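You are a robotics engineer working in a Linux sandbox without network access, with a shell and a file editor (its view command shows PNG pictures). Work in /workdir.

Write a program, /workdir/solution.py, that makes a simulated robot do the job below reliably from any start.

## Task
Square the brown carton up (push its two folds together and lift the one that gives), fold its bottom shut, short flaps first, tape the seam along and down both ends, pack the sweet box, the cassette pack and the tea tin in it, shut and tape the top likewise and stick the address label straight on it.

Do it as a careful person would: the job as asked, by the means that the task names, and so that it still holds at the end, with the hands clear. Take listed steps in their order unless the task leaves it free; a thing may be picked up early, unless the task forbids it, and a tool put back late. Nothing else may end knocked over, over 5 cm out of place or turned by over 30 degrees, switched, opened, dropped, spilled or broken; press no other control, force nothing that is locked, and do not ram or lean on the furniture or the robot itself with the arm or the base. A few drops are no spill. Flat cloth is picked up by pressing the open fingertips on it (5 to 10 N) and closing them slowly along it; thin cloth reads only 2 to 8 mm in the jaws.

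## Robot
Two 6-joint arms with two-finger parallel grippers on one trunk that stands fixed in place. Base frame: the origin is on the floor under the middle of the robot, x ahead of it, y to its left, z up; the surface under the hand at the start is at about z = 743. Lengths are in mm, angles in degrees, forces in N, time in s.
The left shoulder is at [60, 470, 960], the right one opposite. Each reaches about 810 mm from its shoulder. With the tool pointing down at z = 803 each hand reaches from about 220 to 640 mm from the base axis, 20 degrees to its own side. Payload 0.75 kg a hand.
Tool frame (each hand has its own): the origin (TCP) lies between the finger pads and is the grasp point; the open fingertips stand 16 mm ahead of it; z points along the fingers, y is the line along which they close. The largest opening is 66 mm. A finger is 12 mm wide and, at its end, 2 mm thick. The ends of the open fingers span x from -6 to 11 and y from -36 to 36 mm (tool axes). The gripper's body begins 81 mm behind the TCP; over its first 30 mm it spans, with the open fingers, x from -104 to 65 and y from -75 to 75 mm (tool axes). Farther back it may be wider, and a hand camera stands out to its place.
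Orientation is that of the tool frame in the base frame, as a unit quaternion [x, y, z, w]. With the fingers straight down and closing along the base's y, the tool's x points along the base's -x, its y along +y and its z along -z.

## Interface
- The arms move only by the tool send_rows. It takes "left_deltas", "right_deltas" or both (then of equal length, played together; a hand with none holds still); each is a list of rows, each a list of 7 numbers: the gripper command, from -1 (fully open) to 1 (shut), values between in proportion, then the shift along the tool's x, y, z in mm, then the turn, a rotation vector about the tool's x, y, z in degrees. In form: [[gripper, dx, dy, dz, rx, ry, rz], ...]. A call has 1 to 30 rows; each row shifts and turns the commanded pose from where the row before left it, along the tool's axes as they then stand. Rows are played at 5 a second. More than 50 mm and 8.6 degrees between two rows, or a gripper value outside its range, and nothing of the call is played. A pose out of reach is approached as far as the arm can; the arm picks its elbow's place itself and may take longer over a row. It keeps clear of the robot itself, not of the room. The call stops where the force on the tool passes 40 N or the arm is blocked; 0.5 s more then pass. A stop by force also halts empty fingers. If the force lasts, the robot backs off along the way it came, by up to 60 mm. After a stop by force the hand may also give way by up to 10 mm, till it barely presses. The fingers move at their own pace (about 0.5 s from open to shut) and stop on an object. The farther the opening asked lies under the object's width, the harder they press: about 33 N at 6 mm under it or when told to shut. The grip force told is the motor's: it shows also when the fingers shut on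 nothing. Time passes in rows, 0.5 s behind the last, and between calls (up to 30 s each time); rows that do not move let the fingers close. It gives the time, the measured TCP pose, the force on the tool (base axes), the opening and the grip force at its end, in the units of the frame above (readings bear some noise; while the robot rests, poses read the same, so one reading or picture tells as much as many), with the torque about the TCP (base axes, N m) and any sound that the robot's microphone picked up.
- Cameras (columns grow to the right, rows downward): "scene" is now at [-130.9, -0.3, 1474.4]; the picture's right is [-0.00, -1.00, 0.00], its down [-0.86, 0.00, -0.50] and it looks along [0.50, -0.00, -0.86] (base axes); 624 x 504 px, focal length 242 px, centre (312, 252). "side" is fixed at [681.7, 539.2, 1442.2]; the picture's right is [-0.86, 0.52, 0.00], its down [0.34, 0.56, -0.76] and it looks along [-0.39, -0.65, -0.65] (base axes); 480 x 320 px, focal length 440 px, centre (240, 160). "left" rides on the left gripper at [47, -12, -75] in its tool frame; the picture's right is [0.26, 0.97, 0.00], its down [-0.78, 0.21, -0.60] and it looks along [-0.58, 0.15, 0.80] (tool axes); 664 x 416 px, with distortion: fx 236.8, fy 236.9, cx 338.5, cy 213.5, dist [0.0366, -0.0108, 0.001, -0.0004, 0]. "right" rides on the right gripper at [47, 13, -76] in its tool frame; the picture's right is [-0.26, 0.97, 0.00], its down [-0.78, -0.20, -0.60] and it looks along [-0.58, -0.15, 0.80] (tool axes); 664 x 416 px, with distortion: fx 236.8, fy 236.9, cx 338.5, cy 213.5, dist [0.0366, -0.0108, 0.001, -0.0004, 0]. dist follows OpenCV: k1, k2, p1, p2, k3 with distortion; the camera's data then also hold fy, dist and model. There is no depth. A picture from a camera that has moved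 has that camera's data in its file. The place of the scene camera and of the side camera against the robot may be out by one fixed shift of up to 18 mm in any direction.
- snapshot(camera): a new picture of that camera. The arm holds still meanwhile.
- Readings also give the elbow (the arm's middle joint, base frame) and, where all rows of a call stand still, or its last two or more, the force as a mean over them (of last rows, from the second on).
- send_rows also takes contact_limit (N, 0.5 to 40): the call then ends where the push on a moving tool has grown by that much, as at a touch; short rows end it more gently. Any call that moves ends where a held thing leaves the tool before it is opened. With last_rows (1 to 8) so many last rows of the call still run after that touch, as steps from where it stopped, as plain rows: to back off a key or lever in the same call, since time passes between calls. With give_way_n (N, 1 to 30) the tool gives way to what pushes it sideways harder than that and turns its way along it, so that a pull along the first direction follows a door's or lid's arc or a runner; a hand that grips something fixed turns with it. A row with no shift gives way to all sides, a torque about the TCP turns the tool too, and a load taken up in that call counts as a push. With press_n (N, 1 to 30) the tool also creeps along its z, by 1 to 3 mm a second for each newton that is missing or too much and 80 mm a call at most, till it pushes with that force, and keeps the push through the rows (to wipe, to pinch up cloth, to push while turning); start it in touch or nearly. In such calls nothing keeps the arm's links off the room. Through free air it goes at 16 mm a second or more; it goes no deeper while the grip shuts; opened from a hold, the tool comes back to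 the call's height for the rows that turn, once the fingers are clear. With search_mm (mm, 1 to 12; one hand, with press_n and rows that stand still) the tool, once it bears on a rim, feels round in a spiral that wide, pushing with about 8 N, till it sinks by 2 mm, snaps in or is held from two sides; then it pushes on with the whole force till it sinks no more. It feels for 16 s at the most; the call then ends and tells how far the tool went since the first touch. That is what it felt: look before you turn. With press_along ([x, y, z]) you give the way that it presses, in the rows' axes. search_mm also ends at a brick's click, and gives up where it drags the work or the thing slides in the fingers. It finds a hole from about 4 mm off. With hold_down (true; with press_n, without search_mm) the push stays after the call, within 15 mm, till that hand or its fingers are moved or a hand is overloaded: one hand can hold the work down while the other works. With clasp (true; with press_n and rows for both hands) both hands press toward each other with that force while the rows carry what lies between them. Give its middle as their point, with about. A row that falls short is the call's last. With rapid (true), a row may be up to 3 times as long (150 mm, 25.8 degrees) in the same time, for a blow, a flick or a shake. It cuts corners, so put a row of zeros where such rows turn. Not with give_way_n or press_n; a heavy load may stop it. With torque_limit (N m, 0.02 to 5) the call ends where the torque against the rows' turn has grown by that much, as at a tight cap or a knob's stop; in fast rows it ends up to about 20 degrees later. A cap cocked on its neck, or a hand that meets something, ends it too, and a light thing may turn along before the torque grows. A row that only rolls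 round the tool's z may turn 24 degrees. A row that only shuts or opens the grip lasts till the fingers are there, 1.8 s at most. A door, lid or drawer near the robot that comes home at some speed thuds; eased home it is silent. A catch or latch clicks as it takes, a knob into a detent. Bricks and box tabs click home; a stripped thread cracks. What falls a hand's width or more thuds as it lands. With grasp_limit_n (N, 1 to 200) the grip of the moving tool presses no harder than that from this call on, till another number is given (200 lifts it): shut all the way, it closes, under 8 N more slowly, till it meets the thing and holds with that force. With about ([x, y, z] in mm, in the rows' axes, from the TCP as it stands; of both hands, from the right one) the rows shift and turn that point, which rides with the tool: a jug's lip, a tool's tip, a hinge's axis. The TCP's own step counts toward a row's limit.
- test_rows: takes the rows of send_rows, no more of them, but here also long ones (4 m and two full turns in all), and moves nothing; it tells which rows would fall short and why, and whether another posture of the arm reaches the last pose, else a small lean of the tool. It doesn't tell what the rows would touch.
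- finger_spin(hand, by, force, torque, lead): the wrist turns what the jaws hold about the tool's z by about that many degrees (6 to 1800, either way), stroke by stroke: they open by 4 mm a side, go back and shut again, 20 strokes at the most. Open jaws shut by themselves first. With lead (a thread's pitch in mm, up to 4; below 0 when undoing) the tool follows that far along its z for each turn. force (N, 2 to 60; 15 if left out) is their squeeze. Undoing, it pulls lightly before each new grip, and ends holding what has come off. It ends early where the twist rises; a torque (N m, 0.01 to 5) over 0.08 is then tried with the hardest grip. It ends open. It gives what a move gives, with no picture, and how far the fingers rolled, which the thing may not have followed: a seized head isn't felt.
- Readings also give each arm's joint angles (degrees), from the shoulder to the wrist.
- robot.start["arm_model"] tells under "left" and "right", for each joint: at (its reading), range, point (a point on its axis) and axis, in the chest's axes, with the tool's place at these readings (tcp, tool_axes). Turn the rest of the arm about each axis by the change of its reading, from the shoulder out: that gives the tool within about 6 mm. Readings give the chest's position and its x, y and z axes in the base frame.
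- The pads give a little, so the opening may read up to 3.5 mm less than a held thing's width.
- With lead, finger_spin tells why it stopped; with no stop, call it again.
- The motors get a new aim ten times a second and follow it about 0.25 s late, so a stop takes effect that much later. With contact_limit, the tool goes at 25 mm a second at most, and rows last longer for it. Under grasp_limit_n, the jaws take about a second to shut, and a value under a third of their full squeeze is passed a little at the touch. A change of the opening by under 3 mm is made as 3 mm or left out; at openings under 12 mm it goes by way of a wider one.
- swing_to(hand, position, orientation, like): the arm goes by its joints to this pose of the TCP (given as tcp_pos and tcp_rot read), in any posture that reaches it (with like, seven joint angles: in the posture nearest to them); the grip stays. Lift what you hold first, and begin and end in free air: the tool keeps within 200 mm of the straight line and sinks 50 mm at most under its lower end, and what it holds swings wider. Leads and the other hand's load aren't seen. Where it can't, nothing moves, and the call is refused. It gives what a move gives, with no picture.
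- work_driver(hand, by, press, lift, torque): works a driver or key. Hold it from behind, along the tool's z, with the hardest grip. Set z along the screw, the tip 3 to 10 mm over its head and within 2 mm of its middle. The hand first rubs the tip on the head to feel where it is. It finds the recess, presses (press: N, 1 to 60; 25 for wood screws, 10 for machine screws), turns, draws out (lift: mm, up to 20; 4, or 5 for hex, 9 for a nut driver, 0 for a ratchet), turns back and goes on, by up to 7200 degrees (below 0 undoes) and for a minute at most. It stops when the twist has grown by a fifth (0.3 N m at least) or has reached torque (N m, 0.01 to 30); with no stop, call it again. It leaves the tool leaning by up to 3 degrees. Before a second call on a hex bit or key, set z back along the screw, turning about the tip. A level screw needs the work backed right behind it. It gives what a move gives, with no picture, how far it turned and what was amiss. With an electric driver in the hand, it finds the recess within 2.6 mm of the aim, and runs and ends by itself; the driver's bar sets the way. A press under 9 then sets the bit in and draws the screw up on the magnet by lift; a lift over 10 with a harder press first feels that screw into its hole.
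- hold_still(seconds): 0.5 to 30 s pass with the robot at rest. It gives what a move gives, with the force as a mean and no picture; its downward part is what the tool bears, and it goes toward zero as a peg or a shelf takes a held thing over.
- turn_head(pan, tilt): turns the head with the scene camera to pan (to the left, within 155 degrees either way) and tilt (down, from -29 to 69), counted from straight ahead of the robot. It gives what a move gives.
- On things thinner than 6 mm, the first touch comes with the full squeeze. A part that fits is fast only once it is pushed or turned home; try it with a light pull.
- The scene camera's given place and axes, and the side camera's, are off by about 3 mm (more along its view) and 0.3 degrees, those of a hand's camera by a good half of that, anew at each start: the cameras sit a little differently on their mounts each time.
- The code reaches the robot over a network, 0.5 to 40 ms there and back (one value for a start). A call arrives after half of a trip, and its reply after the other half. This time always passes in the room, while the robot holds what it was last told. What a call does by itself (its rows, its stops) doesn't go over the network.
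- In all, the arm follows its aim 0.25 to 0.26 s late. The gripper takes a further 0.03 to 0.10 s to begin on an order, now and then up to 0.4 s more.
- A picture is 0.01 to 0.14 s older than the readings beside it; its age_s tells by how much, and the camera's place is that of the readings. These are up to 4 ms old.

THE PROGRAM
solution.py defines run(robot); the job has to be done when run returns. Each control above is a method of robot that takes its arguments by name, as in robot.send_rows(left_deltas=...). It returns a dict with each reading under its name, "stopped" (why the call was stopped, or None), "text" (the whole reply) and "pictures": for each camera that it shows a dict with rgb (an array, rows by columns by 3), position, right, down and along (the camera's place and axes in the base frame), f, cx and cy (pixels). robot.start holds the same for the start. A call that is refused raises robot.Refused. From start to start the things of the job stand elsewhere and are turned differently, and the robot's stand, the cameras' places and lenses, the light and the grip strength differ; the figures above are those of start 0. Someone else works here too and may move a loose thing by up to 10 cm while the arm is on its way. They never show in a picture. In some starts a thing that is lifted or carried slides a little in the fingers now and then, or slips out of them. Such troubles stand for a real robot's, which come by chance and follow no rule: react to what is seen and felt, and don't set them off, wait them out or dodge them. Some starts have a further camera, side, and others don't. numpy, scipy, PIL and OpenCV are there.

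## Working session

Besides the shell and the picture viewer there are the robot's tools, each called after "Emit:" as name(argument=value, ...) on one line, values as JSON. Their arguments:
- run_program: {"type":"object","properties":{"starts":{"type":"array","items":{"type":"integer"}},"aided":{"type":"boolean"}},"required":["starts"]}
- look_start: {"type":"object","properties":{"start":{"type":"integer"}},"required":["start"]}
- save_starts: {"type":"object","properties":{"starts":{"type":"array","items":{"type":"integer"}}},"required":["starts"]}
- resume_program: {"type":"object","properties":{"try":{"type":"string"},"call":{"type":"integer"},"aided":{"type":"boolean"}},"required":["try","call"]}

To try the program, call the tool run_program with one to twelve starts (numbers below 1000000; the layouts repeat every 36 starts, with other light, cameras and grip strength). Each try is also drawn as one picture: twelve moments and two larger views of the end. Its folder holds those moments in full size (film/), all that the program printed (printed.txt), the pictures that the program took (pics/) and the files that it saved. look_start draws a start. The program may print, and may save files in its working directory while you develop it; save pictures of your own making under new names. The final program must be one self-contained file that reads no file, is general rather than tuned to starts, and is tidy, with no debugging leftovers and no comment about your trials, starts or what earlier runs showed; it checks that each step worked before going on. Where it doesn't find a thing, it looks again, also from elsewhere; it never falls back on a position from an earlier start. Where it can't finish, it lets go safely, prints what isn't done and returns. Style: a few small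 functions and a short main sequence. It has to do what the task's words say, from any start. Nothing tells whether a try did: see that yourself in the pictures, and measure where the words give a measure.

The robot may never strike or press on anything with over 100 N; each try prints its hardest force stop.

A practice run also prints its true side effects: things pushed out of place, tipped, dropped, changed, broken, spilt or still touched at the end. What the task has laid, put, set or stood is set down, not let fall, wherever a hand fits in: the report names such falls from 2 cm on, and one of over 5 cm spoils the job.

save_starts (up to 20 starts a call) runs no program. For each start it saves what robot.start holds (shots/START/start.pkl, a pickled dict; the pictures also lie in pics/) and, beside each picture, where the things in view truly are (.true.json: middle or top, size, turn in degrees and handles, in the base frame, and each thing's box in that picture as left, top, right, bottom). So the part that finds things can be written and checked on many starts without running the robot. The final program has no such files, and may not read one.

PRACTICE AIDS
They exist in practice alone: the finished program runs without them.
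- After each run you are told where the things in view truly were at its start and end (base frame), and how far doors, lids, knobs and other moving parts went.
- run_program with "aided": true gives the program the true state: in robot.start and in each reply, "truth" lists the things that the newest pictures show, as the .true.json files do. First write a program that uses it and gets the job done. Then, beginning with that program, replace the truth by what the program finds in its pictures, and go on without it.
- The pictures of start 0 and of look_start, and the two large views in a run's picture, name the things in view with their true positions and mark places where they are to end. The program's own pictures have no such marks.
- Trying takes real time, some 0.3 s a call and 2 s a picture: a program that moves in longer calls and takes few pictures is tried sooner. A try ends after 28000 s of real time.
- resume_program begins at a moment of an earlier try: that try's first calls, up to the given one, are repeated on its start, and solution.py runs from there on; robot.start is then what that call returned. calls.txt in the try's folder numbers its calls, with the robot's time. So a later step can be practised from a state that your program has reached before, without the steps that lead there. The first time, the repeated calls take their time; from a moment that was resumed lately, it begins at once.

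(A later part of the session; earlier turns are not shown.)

```bash
cd /workdir && wc -l src/*.py dev/*.py
```

```text
   173 src/p1_math.py
   111 src/p2_shapes.py
   202 src/p3_vision.py
   251 src/p4_arms.py
   143 src/p5_cell.py
   255 src/p6_ways.py
   102 src/p7_plan.py
   260 src/p8_steps.py
    47 src/p9_main.py
    43 dev/ba.py
   110 dev/bot1.py
     5 dev/box1.py
    41 dev/cal1.py
    36 dev/cal2.py
    28 dev/cal3.py
     2 dev/dog.py
    17 dev/dry.py
    40 dev/dry2.py
    18 dev/e_1.py
    22 dev/e_2.py
    26 dev/e_3.py
    16 dev/e_4.py
    27 dev/e_cal.py
    16 dev/e_label_ok.py
    28 dev/e_pack_ok.py
    29 dev/e_short_ok.py
    36 dev/e_sq.py
    36 dev/e_sq_ok.py
    20 dev/e_survey.py
    22 dev/e_tape1.py
    17 dev/e_tape_ok.py
    26 dev/e_thr.py
    26 dev/e_top.py
     6 dev/ed.py
    12 dev/gun1.py
   102 dev/harness.py
    43 dev/kin.py
     9 dev/lay.py
     5 dev/lg.py
    37 dev/lib0.py
    16 dev/mont.py
    11 dev/ob.py
    11 dev/obm.py
     7 dev/off.py
     9 dev/plan_test.py
    19 dev/rect.py
    19 dev/shim.py
    17 dev/stiff.py
     7 dev/survey_test.py
    26 dev/sv.py
    47 dev/t_cell.py
    33 dev/t_state.py
    19 dev/top.py
    34 dev/truth.py
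    45 dev/views.py
    36 dev/vis.py
  2801 total
```

```bash
cd /workdir && cat src/p1_math.py src/p2_shapes.py
```

```text
"""Make up a flat carton, pack it, tape it and label it with a two-armed robot (mm, degrees, N)."""
import contextlib
import itertools
import re
from collections import namedtuple

import cv2
import numpy as np
from scipy.spatial.transform import Rotation

# ---------------------------------------------------------------- geometry

X, Y, UP = np.eye(3)
ZERO = np.zeros(3)
CORNERS = np.array(list(itertools.product((-1.0, 1.0), repeat=3)))


class Failed(Exception):
    """A step did not work."""


def first(entry):
    return entry[0]


def best_of(entries, enough=10, patience=2):
    """The entry with the best rating. The longer the search lasts, the lower a rating is enough to end it."""
    best = None
    for i, entry in enumerate(entries):
        best = max(best or entry, entry, key=first)
        if best[0] > max(enough - i / patience, enough / 2):
            break
    return best


def norm(v):
    return np.linalg.norm(v, axis=-1)


def unit(v):
    return np.asarray(v, float) / norm(v)


def sin(angle):
    return np.sin(np.radians(angle))


def cos(angle):
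    return np.cos(np.radians(angle))


def acos(value):
    return np.degrees(np.arccos(np.clip(value, -1, 1)))


def heading(v):
    return np.degrees(np.arctan2(v[1], v[0]))


def wrap(angle, period=360):
    return (angle + period / 2) % period - period / 2


def rot(vector):
    """The rotation matrix of a rotation vector, or those of a list of them."""
    vector = np.radians(np.asarray(vector, float))
    return cv2.Rodrigues(vector)[0] if vector.ndim == 1 else Rotation.from_rotvec(vector).as_matrix()


def rotvec(R):
    return np.degrees(Rotation.from_matrix(R[:3, :3]).as_rotvec())


def pose(p=ZERO, R=np.eye(3)):
    T = np.zeros(max(np.shape(p)[:-1], R.shape[:-2]) + (4, 4))
    T[..., :3, :3], T[..., :3, 3], T[..., 3, 3] = R, p, 1
    return T


def turn(vector, about=ZERO):
    """The turn by a rotation vector about a point."""
    R = rot(vector)
    return pose(about - R @ about, R)


def inv(T):
    return np.linalg.inv(T)


def apply(T, points):
    points = np.asarray(points, float)
    return points @ T[..., :3, :3].swapaxes(-1, -2) + (T[..., :3, 3] if points.ndim == 1 else T[..., None, :3, 3])


def axes(z, x):
    """The orientation with this z axis whose x axis is nearest to the given one."""
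    z = unit(z)
    y = unit(np.cross(z, x))
    return np.column_stack([np.cross(y, z), y, z])


def between(A, B, shares):
    return pose(A[:3, 3] + np.outer(shares, (B - A)[:3, 3]), A[:3, :3] @ rot(np.outer(shares, rotvec(inv(A) @ B))))


def steps(A, B, length, angle):
    """How many steps of this length and angle lead from one pose to the other."""
    turned = acos((np.sum(A[:3, :3] * B[:3, :3]) - 1) / 2)
    return int(max(norm((A - B)[:3, 3]) / length, turned / angle)) + 1


def shares(count):
    return np.arange(1, count + 1) / count


# ---------------------------------------------------------------- the arms' build

SIDE = {"left": 1, "right": -1}
OTHER = {"left": "right", "right": "left"}
SHOULDER = {hand: np.array([60, 470.0 * side, 960]) for hand, side in SIDE.items()}
UPPER_ARM, FOREARM, HAND, ELBOW_BEND = 305.94, 300.0, 199.8, 11.31
TOOL_AXES = axes(X, -UP)
LOWEST, HIGHEST = np.array([[-100, -95, 28, -166, -99, -166], [120, 65, 168, 166, 120, 166]])


def links(hand, q):
    """The poses of the upper arm, the forearm, the wrist and the tool, for a posture or a list of them."""
    q = (np.asarray(q) * [-SIDE[hand], 1, 1, -SIDE[hand], 1, -SIDE[hand]]).T[..., None]
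    waist = rot(UP * q[0])
    upper = pose(SHOULDER[hand], waist @ rot(Y * (q[1] + ELBOW_BEND - 90)))
    fore = pose(apply(upper, X * UPPER_ARM), waist @ rot(Y * (q[1] + q[2] - 90)) @ rot(X * q[3]))
    wrist = fore @ pose(X * FOREARM, rot(Y * q[4]))
    return upper, fore, wrist, wrist @ pose(X * HAND, rot(X * q[5]) @ TOOL_AXES)


def forward(hand, q):
    return links(hand, q)[3]


def inverse(hand, poses, bend=1):
    """The postures along a list of poses, with the wrist bent down (1) or up (-1)."""
    wrist = poses[:, :3, 3] - HAND * poses[:, :3, 2] - SHOULDER[hand]
    d, waist = np.minimum(norm(wrist), UPPER_ARM + FOREARM), heading(wrist.T)
    lift = acos(wrist[:, 2] / norm(wrist)) - acos((UPPER_ARM**2 + d * d - FOREARM**2) / (2 * UPPER_ARM * d))
    elbow = 180 - acos((UPPER_ARM**2 + FOREARM**2 - d * d) / (2 * UPPER_ARM * FOREARM))
    fore = rot(np.outer(waist, UP)) @ rot(np.outer(lift + elbow - 90, Y))
    M = np.moveaxis(fore.swapaxes(1, 2) @ poses[:, :3, :3] @ TOOL_AXES.T, 0, 2)
    roll, spin = (np.unwrap(heading(bend * np.array(v)), period=360) for v in ((-M[2, 0], M[1, 0]), (M[0, 2], M[0, 1])))
    short = (norm(wrist) - d) / 2
    q = [waist, lift - ELBOW_BEND, elbow + ELBOW_BEND - short, roll, bend * acos(M[0, 0]), spin]
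    return np.column_stack(q) * [-SIDE[hand], 1, 1, -SIDE[hand], 1, -SIDE[hand]]


def shifted(hand, start, shift):
    """The posture that shifts the tool. It turns a little where the joints would have to go far to keep it from turning."""
    q, goal = np.array(start, float), pose(shift) @ forward(hand, start)
    for _ in range(6):
        T = forward(hand, q + np.eye(7, 6, -1))
        now, *nudged = np.hstack([T[:, :3, 3] - goal[:3, 3], 80 * (T - goal)[:, :3, :3].reshape(7, 9)])
        J = np.array(nudged) - now
        q = np.clip(q - np.linalg.solve(J @ J.T + 0.2 * np.eye(6), J @ now + 0.2 * (q - start)), LOWEST, HIGHEST)
    return q


def joint_torques(hand, q, force, point):
    """The torques (N m) with which a point of the tool pushes with this force."""
    upper, fore, wrist, tool = links(hand, q)
    mirror = -SIDE[hand]
    ways = [mirror * UP, upper[:3, 1], upper[:3, 1], mirror * fore[:3, 0], wrist[:3, 1], mirror * wrist[:3, 0]]
    levers = apply(tool, point) - np.array([upper, upper, fore, wrist, wrist, wrist])[:, :3, 3]
    return np.cross(ways, levers) @ force / 1000


# ---------------------------------------------------------------- shapes

# A block's pose, its half sizes, the lines that show on it, and its colour where that helps to find it.
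Part = namedtuple("Part", "T half edges colour")
EDGE_ENDS = [(i, j) for i in range(8) for j in range(i) if bin(i ^ j).count("1") == 1]
NO_EDGES = np.zeros((0, 2, 3))
PURPLE, BLUE, GREEN, RED = (95, 48, 80), (45, 78, 130), (65, 105, 58), (175, 58, 48)
BROWN, BLACK, WHITE = (165, 120, 78), (52, 50, 48), (205, 188, 168)


def block(T, low, high, colour=None):
    low, high = np.array(low, float), np.array(high, float)
    half = np.abs(high - low) / 2
    return Part(T @ pose((low + high) / 2), half, (CORNERS * half)[EDGE_ENDS], colour)


def drum(T, centre, radius, low, high, colour=None, rims=(1,)):
    angles, half = np.linspace(0, 360, 17 if radius > 20 else 11), (high - low) / 2
    ring = np.column_stack([cos(angles), sin(angles), 0 * angles]) * radius / cos(0.42 * angles[1])
    edges = np.concatenate([np.stack([ring[:-1], ring[1:]], 1) + UP * rim * half for rim in rims])
    return Part(T @ pose([*centre, low + half]), np.array([0.8 * radius, 0.8 * radius, half]), edges, colour)


def balls(radius, *points):
    return np.array([[*point, radius] for point in points], float)


GRIPPER = [((-38, -75, -111), (38, 75, -72)), ((-104, -28, -125), (-38, 28, -75)), ((38, -28, -105), (65, 28, -68))]
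LINK_BALLS = [balls(55, (200, 0, 20), (300, 0, 20)), balls(42, *np.outer(range(60, 301, 60), X)),
              balls(38, X * 40, X * 70),
              np.vstack([balls(21, *itertools.product((-19, 19), (-56, -19, 19, 56), [-91])),
                         balls(28, (-80, 0, -100), (-55, 0, -100)), balls(18, (48, 0, -86)),
                         *[balls(0, *itertools.product(*zip(*box))) for box in GRIPPER]])]
BODY_BALLS = sum(map(len, LINK_BALLS))
PLATE_TOP = 833
PLATE = block(pose(), (-310, -605, 770), (176, 605, PLATE_TOP))
TRUNK = [PLATE, block(pose(), (-250, -45, 830), (-160, 45, 1400)), block(pose(), (-250, -70, 1380), (-80, 70, 1550)),
         *[block(pose(place), (-70, -70, -130), (70, 70, 20)) for place in SHOULDER.values()]]


def finger_points(width, side):
    """The corners of a finger in the tool frame."""
    sections = [(16, -6, 7, 2.5), (-38, -12, 22, 25), (-66, -14, 22, 26)]
    return np.array([[x, side * (width / 2 + y), z] for z, a, b, t in sections for x in (a, b) for y in (0, t)])


def arm_balls(hand, q, width, held):
    """The middles and radii of balls that fill an arm and what it holds, for a list of postures."""
    fingers = [balls(r, (2, side * (width / 2 + y), z)) for side in (1, -1)
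               for y, z, r in ((1, 12, 4), (6, -10, 9), (12, -35, 15), (13, -58, 17))]
    sets = [*LINK_BALLS[:3], np.vstack([LINK_BALLS[3], *fingers, held])]
    return np.concatenate([apply(T, s[:, :3]) for T, s in zip(links(hand, q), sets)], 1), np.vstack(sets)[:, 3]


def arm_parts(hand, q):
    upper, fore, wrist, tool = links(hand, q)
    return [block(upper, (-30, -45, -40), (335, 45, 85)), block(fore, (-30, -42, -42), (325, 42, 42)),
            block(wrist, (0, -35, -35), (90, 35, 35)), *[block(tool, *box) for box in GRIPPER]]


def distance(points, parts):
    """How far each point is from the nearest of the parts; below 0 inside of one."""
    nearest = np.full(points.shape[:-1], 999.0)
    for part in parts:
        out = np.abs(apply(inv(part.T), points)) - part.half
        nearest = np.minimum(nearest, norm(np.maximum(out, 0)) + np.minimum(out.max(-1), 0))
    return nearest


CARD = 3.5                          # the carton's board
LENGTH, WIDTH, FLAP = 220, 150, 75.5
END, FLANK, LID = LENGTH / 2 + CARD, WIDTH / 2 + CARD, 54.7     # from its middle to its outer faces
LONG, SHORT = [0, 2], [1, 3]        # the flaps, counted round the carton
NEAR, FAR = LONG
STAND = 53.5 + FLAP                 # and to the ends of its unfolded flaps


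def carton_walls(T, square):
    """Each wall's frame (x along it, y into the carton, z to the upper flaps), half length and half height."""
    corner = T @ pose((-LENGTH / 2 - WIDTH / 2 * cos(square), -WIDTH / 2 * sin(square), 0))
    for length, height, bend in [(LENGTH, 53, square), (WIDTH, 49, 180 - square)] * 2:
        yield corner @ pose((length / 2, -CARD / 2, 0)), length / 2, height
        corner = corner @ pose(X * length, rot(UP * bend))


def carton_parts(T, square, upper, lower):
    parts = []
    for i, (wall, length, height) in enumerate(carton_walls(T, square)):
        parts.append(block(wall, (-length, -CARD / 2, -height), (length, CARD / 2, height), BROWN))
        for way, angle in ((1, upper[i]), (-1, lower[i])):
            hinge, half = wall @ pose(UP * way * height, rot(-X * way * angle)), length - (1, 4)[i % 2]
            parts.append(block(hinge, (-half, -CARD / 2, 0), (half, CARD / 2, way * FLAP), BROWN))
    return parts


GOODS = {"sweet box": (150, 44, 36), "cassette pack": (110, 36, 70), "tea tin": (54, 54, 70)}
ROLLER = np.array([141.0, -51, 29])      # on the tape gun
GUN_BALLS = np.vstack([balls(32, (60, 10, 29), (8, 10, 29), (34, 36, 29), (34, -16, 29)), balls(18, (-140, -17, 29)),
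                       balls(29, (128, -40, 29), (90, -30, 29))])
HINGE = np.array([LENGTH + CARD, WIDTH + CARD]) / 2      # how far the short and the long flaps' hinges are from the middle


SHAPES = {
    "sweet box": lambda T: [block(T, (-75, -22, 0), (75, 22, 36), PURPLE)],
    "cassette pack": lambda T: [block(T, (-55, -18, 0), (55, 18, 70), BLUE)],
    "tea tin": lambda T: [drum(T, (0, 0), 27, 0, 70, GREEN, (1, -1))],
    "tape gun": lambda T: [block(T, (-153, -28, 14), (-24, -7.5, 43), RED), drum(T, (35, 8.5), 38.5, 52, 52.5, RED),
                           drum(T, (35, 8.5), 54, 3, 52.5), drum(T, ROLLER[:2], 12, 3, 53)],
    "feeder": lambda T: [block(T, (-59.3, -49.5, 0), (59.3, 58, 73.3), BLACK), block(T, (-30, -83.3, 75.2), (30, 6.7, 75.3), WHITE)],
    "leaflet": lambda T: [block(T @ pose(Y * -92, rot(X * 61.3)), (-211, 0, -0.5), (211, 302, 0), WHITE)],
}
```

```bash
cd /workdir && cat src/p3_vision.py src/p5_cell.py
```

```text
# ---------------------------------------------------------------- matching shapes to pictures


class View:
    """A picture, with the arms' readings at that moment."""

    def __init__(self, camera, picture, joints, widths):
        self.camera, self.picture, self.joints, self.widths = camera, picture, joints, widths
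        self.rgb = np.ascontiguousarray(picture["rgb"], np.uint8)
        self.told = pose(picture["position"], axes(picture["along"], picture["right"]))
        self.blurs, self.mask = {}, None

    def place(self, state):
        """Where the camera truly is."""
        error = state[self.camera + " camera"]
        if self.camera == "scene":
            return pose(self.told[:3, 3] + error[:3], rot(error[3:]) @ self.told[:3, :3])
        hand, q = self.camera, self.joints[self.camera]
        return forward(hand, q + state[hand]) @ inv(forward(hand, q)) @ self.told @ pose(error[:3], rot(error[3:]))

    def pixels(self, points):
        """The pixels of points given in the camera's axes."""
        c, z = self.picture, np.maximum(points[..., 2], 1.0)
        x, y = points[..., 0] / z, points[..., 1] / z
        if c.get("dist") is not None:
            r = np.minimum(x * x + y * y, 3.0)
            bulge = 1 + c["dist"][0] * r + c["dist"][1] * r * r
            x, y = x * bulge + c["dist"][3] * r, y * bulge + c["dist"][2] * r
        return np.clip(np.stack([c["cx"] + c["f"] * x, c["cy"] + c.get("fy", c["f"]) * y], -1) - 0.5, -9000, 9000)

    def project(self, state, points):
        return self.pixels(apply(inv(self.place(state)), points))

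    def blurred(self, sigma):
        if sigma not in self.blurs:
            self.blurs[sigma] = cv2.GaussianBlur(np.sqrt(self.rgb.astype(np.float32) + 10) / 6, (0, 0), sigma)
        return self.blurs[sigma]

    def clear(self, state):
        """The mask of the pixels that no arm hides."""
        if self.mask is not None:
            return self.mask
        mask = np.zeros(self.rgb.shape[:2], np.uint8)
        mask[2:-2, 2:-2] = 1
        for hand in SIDE:
            q = self.joints[hand] + state[hand]
            hulls = [apply(forward(hand, q), finger_points(self.widths[hand], side)) for side in (1, -1)]
            if hand != self.camera:
                hulls += [apply(part.T, CORNERS * part.half) for part in arm_parts(hand, q)]
            for hull in hulls:
                hull = apply(inv(self.place(state)), hull)
                if hull[:, 2].min() > 5:
                    cv2.fillConvexPoly(mask, cv2.convexHull(self.pixels(hull).astype(np.int32)), 0)
        self.mask = cv2.erode(mask, np.ones((3, 3) if self.camera == "scene" else (15, 15), np.uint8))
        return self.mask


def sample(image, uv):
    flat = uv.reshape(-1, 2).astype(np.float32)
    grid = np.resize(flat, (len(flat) // 1000 + 1, 1000, 2))
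    values = cv2.remap(image, grid, None, cv2.INTER_LINEAR, borderMode=cv2.BORDER_REPLICATE)
    return values.reshape(-1, *image.shape[2:])[:len(flat)].reshape(uv.shape[:-1] + image.shape[2:])


def hidden(eye, points, parts):
    result = np.zeros(points.shape[:-1], bool)
    for part in parts:
        start, half = apply(inv(part.T), eye), part.half - 0.3
        if half.min() > 0:
            ray = apply(inv(part.T), points) - start + 1e-9
            a, b = (-half - start) / ray, (half - start) / ray
            enter, leave = np.minimum(a, b).max(-1), np.maximum(a, b).min(-1)
            result |= (enter < leave) & (enter > 0) & (enter < 1)
    return result


def seen_strokes(view, state, parts, others=(), pixels=10, masked=True):
    """Short pieces of the parts' edges that are in sight: the part of each, and its ends on that part."""
    eye, owners, ends = view.place(state)[:3, 3], [], [NO_EDGES]
    for i, part in enumerate(parts):
        for a, b in part.edges:
            size = max(12, pixels * norm(apply(part.T, (a + b) / 2) - eye) / view.picture["f"])
            if norm(b - a) > 6:
                cuts = np.linspace(a, b, max(1, round(norm(b - a) / size)) + 1)
                ends.append(np.stack([cuts[:-1], cuts[1:]], 1) / part.half)
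                owners += [i] * (len(cuts) - 1)
    owners, ends = np.array(owners, int), np.concatenate(ends)
    world = stroke_ends(parts, owners, ends)
    local = apply(inv(view.place(state)), world)
    uv = view.pixels(local)
    keep = (local[..., 2].min(1) > 15) & (norm(uv[:, 1] - uv[:, 0]) > 2) & ~hidden(eye, world.mean(1), [*parts, *others])
    if masked:
        keep &= sample(view.clear(state), uv).all(1)
    return owners[keep], ends[keep]


def stroke_ends(parts, owners, ends):
    T = np.array([part.T * (*part.half, 1) for part in parts])[owners]
    return np.einsum("nij,nkj->nki", T[:, :3, :3], ends) + T[:, None, :3, 3]


def across(uv, count=5):
    """Points along strokes given by their ends, and the strokes' normals."""
    way = uv[..., 1, :] - uv[..., 0, :]
    points = uv[..., :1, :] + way[..., None, :] * np.linspace(0.1, 0.9, count)[:, None]
    return points, way[..., ::-1] * (1, -1) / (norm(way)[..., None] + 1e-6)


def edge_score(view, uv, sigma):
    """For each stroke, how clearly (0 to 1) the picture has an edge along it."""
    points, normal = across(uv, 3)
    reach, image = normal[..., None, :] * (0.5 + sigma), view.blurred(sigma)
    steps = sample(image, points + reach) - sample(image, points - reach)
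    mean = steps.mean(-2)
    strength = np.maximum(norm(mean) - 0.8 * norm(steps - mean[..., None, :]).mean(-1), 0)
    return strength / (strength + 0.08)


def likeness(view, uv, colour):
    """How like the colour (0 to 1) these pixels are, in any light."""
    ratio = 2 * np.log(sample(view.blurred(0.7), uv) * 6 / np.sqrt(np.add(colour, 10)))
    light = ratio.mean(-1, keepdims=True)
    return np.exp(-((ratio - light) ** 2).sum(-1) / 0.09 - light[..., 0] ** 2 / 0.6)


def find_edges(view, uv, reach):
    """For each stroke the nearest clear edge: a point on it, its normal and a weight."""
    points, normal = across(uv, 7)
    offsets = np.arange(-reach - 1.5, reach + 1.6, 0.5)
    profile = sample(view.blurred(0.7), points[:, None] + offsets[:, None, None] * normal[:, None, None]).mean(2)
    slope, offsets = norm(profile[:, 2:] ** 2 - profile[:, :-2] ** 2), offsets[2:-2]
    slope /= 2 * profile.mean((1, 2))[:, None]
    before, peak, after = slope[:, :-2], slope[:, 1:-1], slope[:, 2:]
    merit = ((peak >= before) & (peak > after)) * peak / (peak + 0.06) * np.exp(-0.7 * (offsets / reach) ** 2)
    pick = np.arange(len(uv)), merit.argmax(1)
    fine = 0.25 * (after[pick] - before[pick]) / (np.abs(2 * peak[pick] - before[pick] - after[pick]) + 1e-6)
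    weight = np.clip((peak[pick] - 0.015) / 0.04, 0, 1) * (merit[pick] > 0)
    return uv.mean(1) + normal * (offsets[pick[1]] + np.clip(fine, -1, 1))[:, None], normal, weight


def fit_edges(views, state, shape, priors, others=(), reaches=(4, 3, 2, 1.5)):
    """Adjust the entries of state named in priors (mean, spread) till shape() lies on the pictures' edges.

    Gives, for each view, the share of the strokes that met an edge."""
    slots = [(name, i) for name, (_, spread) in priors.items() for i in np.flatnonzero(spread)]
    mean, spread = (np.array([priors[name][k][i] for name, i in slots], float) for k in (0, 1))
    for reach in reaches:
        parts = shape()
        strokes = [seen_strokes(view, state, parts, others) for view in views]
        found = [find_edges(view, view.project(state, stroke_ends(parts, *s)), reach)
                 for view, s in zip(views, strokes)]

        def misses():
            now = shape()
            return np.concatenate([((view.project(state, stroke_ends(now, *s)).mean(1) - f[0]) * f[1]).sum(1)
                                   for view, s, f in zip(views, strokes, found)])

        miss, weight, columns = misses(), np.concatenate([f[2] for f in found]), []
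        for name, i in slots:
            state[name][i] += 0.02
            columns.append((misses() - miss) / 0.02)
            state[name][i] -= 0.02
        J, step = np.array(columns).T, np.zeros(len(slots))
        pull = (np.array([state[name][i] for name, i in slots]) - mean) / spread**2
        for scale in np.geomspace(reach, 0.25 * reach, 6):
            w = weight / (1 + ((miss + J @ step) / scale) ** 2) ** 2
            step = -np.linalg.solve(J.T @ (J * w[:, None]) + np.diag(spread**-2.0), J.T @ (w * miss) + pull)
        for (name, i), change in zip(slots, step):
            state[name][i] += change
    met = np.split(weight * (np.abs(miss + J @ step) < 1), np.cumsum([len(f[2]) for f in found])[:-1])
    return np.array([m.sum() / (len(m) + 3) for m in met])


def match(view, state, parts, others, shifts, blur):
    """How well (0 to 1) the parts match the picture by edges and colour when they are moved by each of the shifts."""
    def mean_in_sight(values, points):
        seen = ~hidden(view.place(state)[:3, 3], points, others) * sample(view.clear(state), view.project(state, points))
        return (values * seen).sum(1) / (seen.sum(1) + 0.1 * seen.shape[1] + 0.1)

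    spots = [(apply(part.T, 0.75 * CORNERS * part.half) + shifts[:, None], part.colour) for part in parts if part.colour]
    colours = mean_in_sight(np.hstack([likeness(view, view.project(state, points), colour) for points, colour in spots]),
                            np.hstack([points for points, _ in spots]))
    likely, edges = colours >= 0.75 * colours.max(), np.zeros(len(shifts))
    ends = stroke_ends(parts, *seen_strokes(view, state, parts, (), 9 * blur, masked=False))
    if len(ends):
        ends = ends[::len(ends) // 120 + 1] + shifts[likely, None, None]
        edges[likely] = mean_in_sight(edge_score(view, view.project(state, ends), blur), ends.mean(2))
    return edges * np.sqrt(colours)


def search(score, start, spread, count=300, rounds=6):
    """The best of clouds of trial values that close in on the highest score."""
    random = np.random.default_rng(0)
    mean, cover, best = np.array(start, float), np.diag(np.square(spread, dtype=float)), np.array(start, float)
    for _ in range(rounds):
        trials = np.vstack([best, random.multivariate_normal(mean, cover, count)])
        elite = trials[np.argsort(-score(trials))[:max(8, count // 15)]]
        cover = 0.5 * (elite - mean).T @ (elite - mean) / len(elite) + 0.5 * np.atleast_2d(np.cov(elite.T))
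        best, mean = elite[0], elite.mean(0)
    return best


# ---------------------------------------------------------------- what is known of the work

PARK = np.array([-10, -35, 125, 0, 70, 0.0])
SURVEY = np.array([[0, -5, 105, 0, 80, 0], [0, -15, 115, 40, 80, -60], [5, 0, 135, 75, 65, 40], [25, 15, 90, 45, 70, 90],
                   [50, 30, 70, 0, 65, -100], [70, 0, 110, -20, 40, -10], [75, -10, 138, -70, 45, 60],
                   [10, -15, 140, -100, -45, -90.0]])
# Where the things are looked for: the middle of a region, its half sizes, and their turns.
ANYWHERE = (480, -200), (300, 660)
REGIONS = {"sweet box": (*ANYWHERE, range(0, 180, 10)), "cassette pack": (*ANYWHERE, range(0, 180, 10)), "tea tin": (*ANYWHERE, [0]),
           "tape gun": (*ANYWHERE, range(-180, 180, 8)), "feeder": (*ANYWHERE, range(-180, 1, 12)),
           "carton": ((450, -130), (220, 320), range(-135, -40, 3)), "leaflet": ((740, -250), (170, 350), range(-125, -55, 3)),
           "table": ((580, -230), (140, 330), range(-116, -64, 2))}
THINGS = [name for name in REGIONS if name != "table"]
UNSEEN = [block(pose((520, 0, 750), rot(Y * 36)), (0, -900, 0), (200, 300, 335)), block(pose(), (0, -2000, 0), (2000, 2000, 830))]


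def grid(x, y, step):
    """Level shifts of up to so much either way."""
    return np.array([(*place, 0) for place in itertools.product(*(np.arange(-(r // step), r // step + 1) * step for r in (x, y)))], float)


class Cell:
    """The table and the things on it. Their state is x, y, turn and height; that of the arms and cameras is their error."""

    def __init__(self, robot):
        self.robot = robot
        self.errors = {name: np.zeros(6) for name in ("left", "right", "left camera", "right camera", "scene camera")}
        self.state = {name: np.zeros(6) for name in self.errors}
        self.state.update(table=np.array([550, -200, -90, 741.0]), square=np.array([2.0]), flaps=np.zeros(4))
        self.lying, self.lower, self.wood = True, 0, None
        self.arms = Arms(robot, self.state, self.obstacles)

    def spot(self, place):
        x, y, turned, height = (*place, 0)[:4]
        return pose((x, y, height + self.state["table"][3]), rot(UP * turned))

    def frame(self, name):
        T, square = self.spot(self.state[name]), self.state["square"][0]
        if name == "carton" and self.lying:
            return T @ pose((WIDTH / 2 * cos(square), 0, WIDTH / 2 * sin(square) + CARD), rot(X * 90))
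        return T @ pose(UP * (LID if self.lower else STAND) * (name == "carton"))

    def parts(self, name):
        if name == "plate":
            return [PLATE]
        if name == "table":
            return [block(self.spot(self.state[name][:3]), (-584, -346, -25), (584, 346, 0), self.wood)]
        if name == "carton":
            return carton_parts(self.frame(name), self.state["square"][0], self.state["flaps"], [self.lower] * 4)
        return SHAPES[name](self.frame(name))

    def obstacles(self, *but):
        if self.wood is None:
            return TRUNK + UNSEEN
        table, but = self.spot(self.state["table"][:3]), [*but, *[self.arms[hand].load.name for hand in SIDE]]
        walls = [block(table, (-900, 360, 0), (900, 900, 900)), block(table, (610, -346, 0), (900, 900, 900))]
        return TRUNK + walls + [part for name in REGIONS if name in self.state and name not in but for part in self.parts(name)]

    def snap(self, camera):
        picture = self.robot.snapshot(camera=camera)["pictures"][camera]
        return View(camera, picture, *({hand: getattr(self.arms[hand], key) for hand in SIDE} for key in ("joints", "opening")))

    def fit(self, views, names, spreads, reaches=(4, 3, 2, 1.5)):
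        priors = {name: (self.errors.get(name, self.state[name]), spread) for name, spread in spreads.items()}
        return fit_edges(views, self.state, lambda: [part for name in names for part in self.parts(name)],
                         priors, self.obstacles("table", *names), reaches)

    def score(self, views, name):
        return np.mean([match(view, self.state, self.parts(name), self.obstacles("table", name), ZERO[None], 0.7)[0] for view in views])

    def find(self, views, name, middle, size, turns):
        """Search the first of the pictures for a thing, and take the place that matches best in all of them."""
        state, found, shifts = self.state, [], grid(*size, 12)
        taken = np.array([ZERO, *[apply(self.frame(other), UP * 5) for other in THINGS if other in state and other != name]])
        height = state[name][3] if name in state else 0
        for turned in turns:
            state[name] = np.array([*middle, turned, height], float)
            scores = match(views[0], state, self.parts(name), [PLATE], shifts, 1.5)
            scores *= distance(taken - shifts[:, None], self.parts(name)).min(1) > 4
            found.append((scores.max(), state[name] + [*shifts[scores.argmax()], 0]))
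        fitted = []
        for _, state[name] in sorted(found, key=first)[-4:]:
            self.fit(views, [name], {name: (20, 20, 8 * (name != "tea tin"), 0)})
            fitted.append((self.score(views, name), state[name]))
        score, state[name] = max(fitted, key=first)
        return score

    def align(self, hand, views):
        """Find roughly by how much an arm's joints are misread."""
        parts = [part for name in THINGS for part in self.parts(name)]
        for blur, spread in ((5, 2.5), (2.5, 1)):
            strokes = [stroke_ends(parts, *seen_strokes(view, self.state, parts, TRUNK, 6 * blur)) for view in views]

            def score(errors):
                total = np.zeros(len(errors))
                for view, ends in zip(views, strokes):
                    places = forward(hand, view.joints[hand] + errors) @ inv(forward(hand, view.joints[hand])) @ view.told
                    uv = view.pixels(apply(inv(places), ends[::len(ends) // 100 + 1].reshape(-1, 3)))
                    total += edge_score(view, uv.reshape(len(errors), -1, 2, 2), blur).sum(1)
                return total

            self.state[hand] = search(score, self.state[hand], spread * np.array([0.6, 0.5, 0.5, 1, 1, 1]))

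    def calibrate(self, views):
        """Find the things. Then fit them, the table's height and the errors of the arms and cameras to all pictures at once."""
        self.wood = tuple(np.median(sample(views[0].rgb, views[0].project(self.state, (520, -200, 740) + grid(150, 400, 20))), 0))
        for name, region in REGIONS.items():
            self.find(views[:1], name, *region)
        places = {name: (20, 20, 5 * (name != "tea tin"), 0) for name in THINGS}
        places.update({"table": (0, 0, 0, 10), "scene camera": [9] * 3 + [0.3] * 3})
        self.fit(views[:1], [*THINGS, "plate"], places, (6, 4, 3, 2))
        for hand in SIDE:
            self.align(hand, [view for view in views if view.camera == hand])
            places.update({hand: (1.5, 0.7, 0.7, 3, 3, 3), hand + " camera": [2] * 3 + [0.2] * 3})
        self.fit(views, [*THINGS, "plate"], places, (12, 10, 8, 5, 4))
        for name in ("carton", "table"):
            self.find(views, name, *REGIONS[name])
        met = self.fit(views, [*THINGS, "plate"], places, (5, 3, 2))
        self.errors = {name: self.state[name].copy() for name in self.errors}
        return met.mean()

    def survey(self):
        """Look at the table with the head and, from many sides, with both hands."""
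        self.arms.call("turn_head", pan=-10, tilt=52)
        for hand in SIDE:
            self.arms.travel(hand, PARK, 66)
        views = [self.snap("scene")]
        for hand in SIDE:
            for posture in SURVEY:
                self.arms.travel(hand, posture)
                views.append(self.snap(hand))
            self.arms.travel(hand, PARK)
        if self.calibrate(views) < 0.15:
            raise Failed("the things on the table are not made out")

    def locate(self, name, *hands):
        """Look where a thing is now."""
        views = [self.snap(camera) for camera in ("scene", *hands)]

    def locate_held(self, hand, name, grip):
        """Look how a thing sits in the hand. Gives the tool's pose in the thing's frame."""
        views = [self.snap(camera) for camera in (hand, "scene")]
        return grip
```

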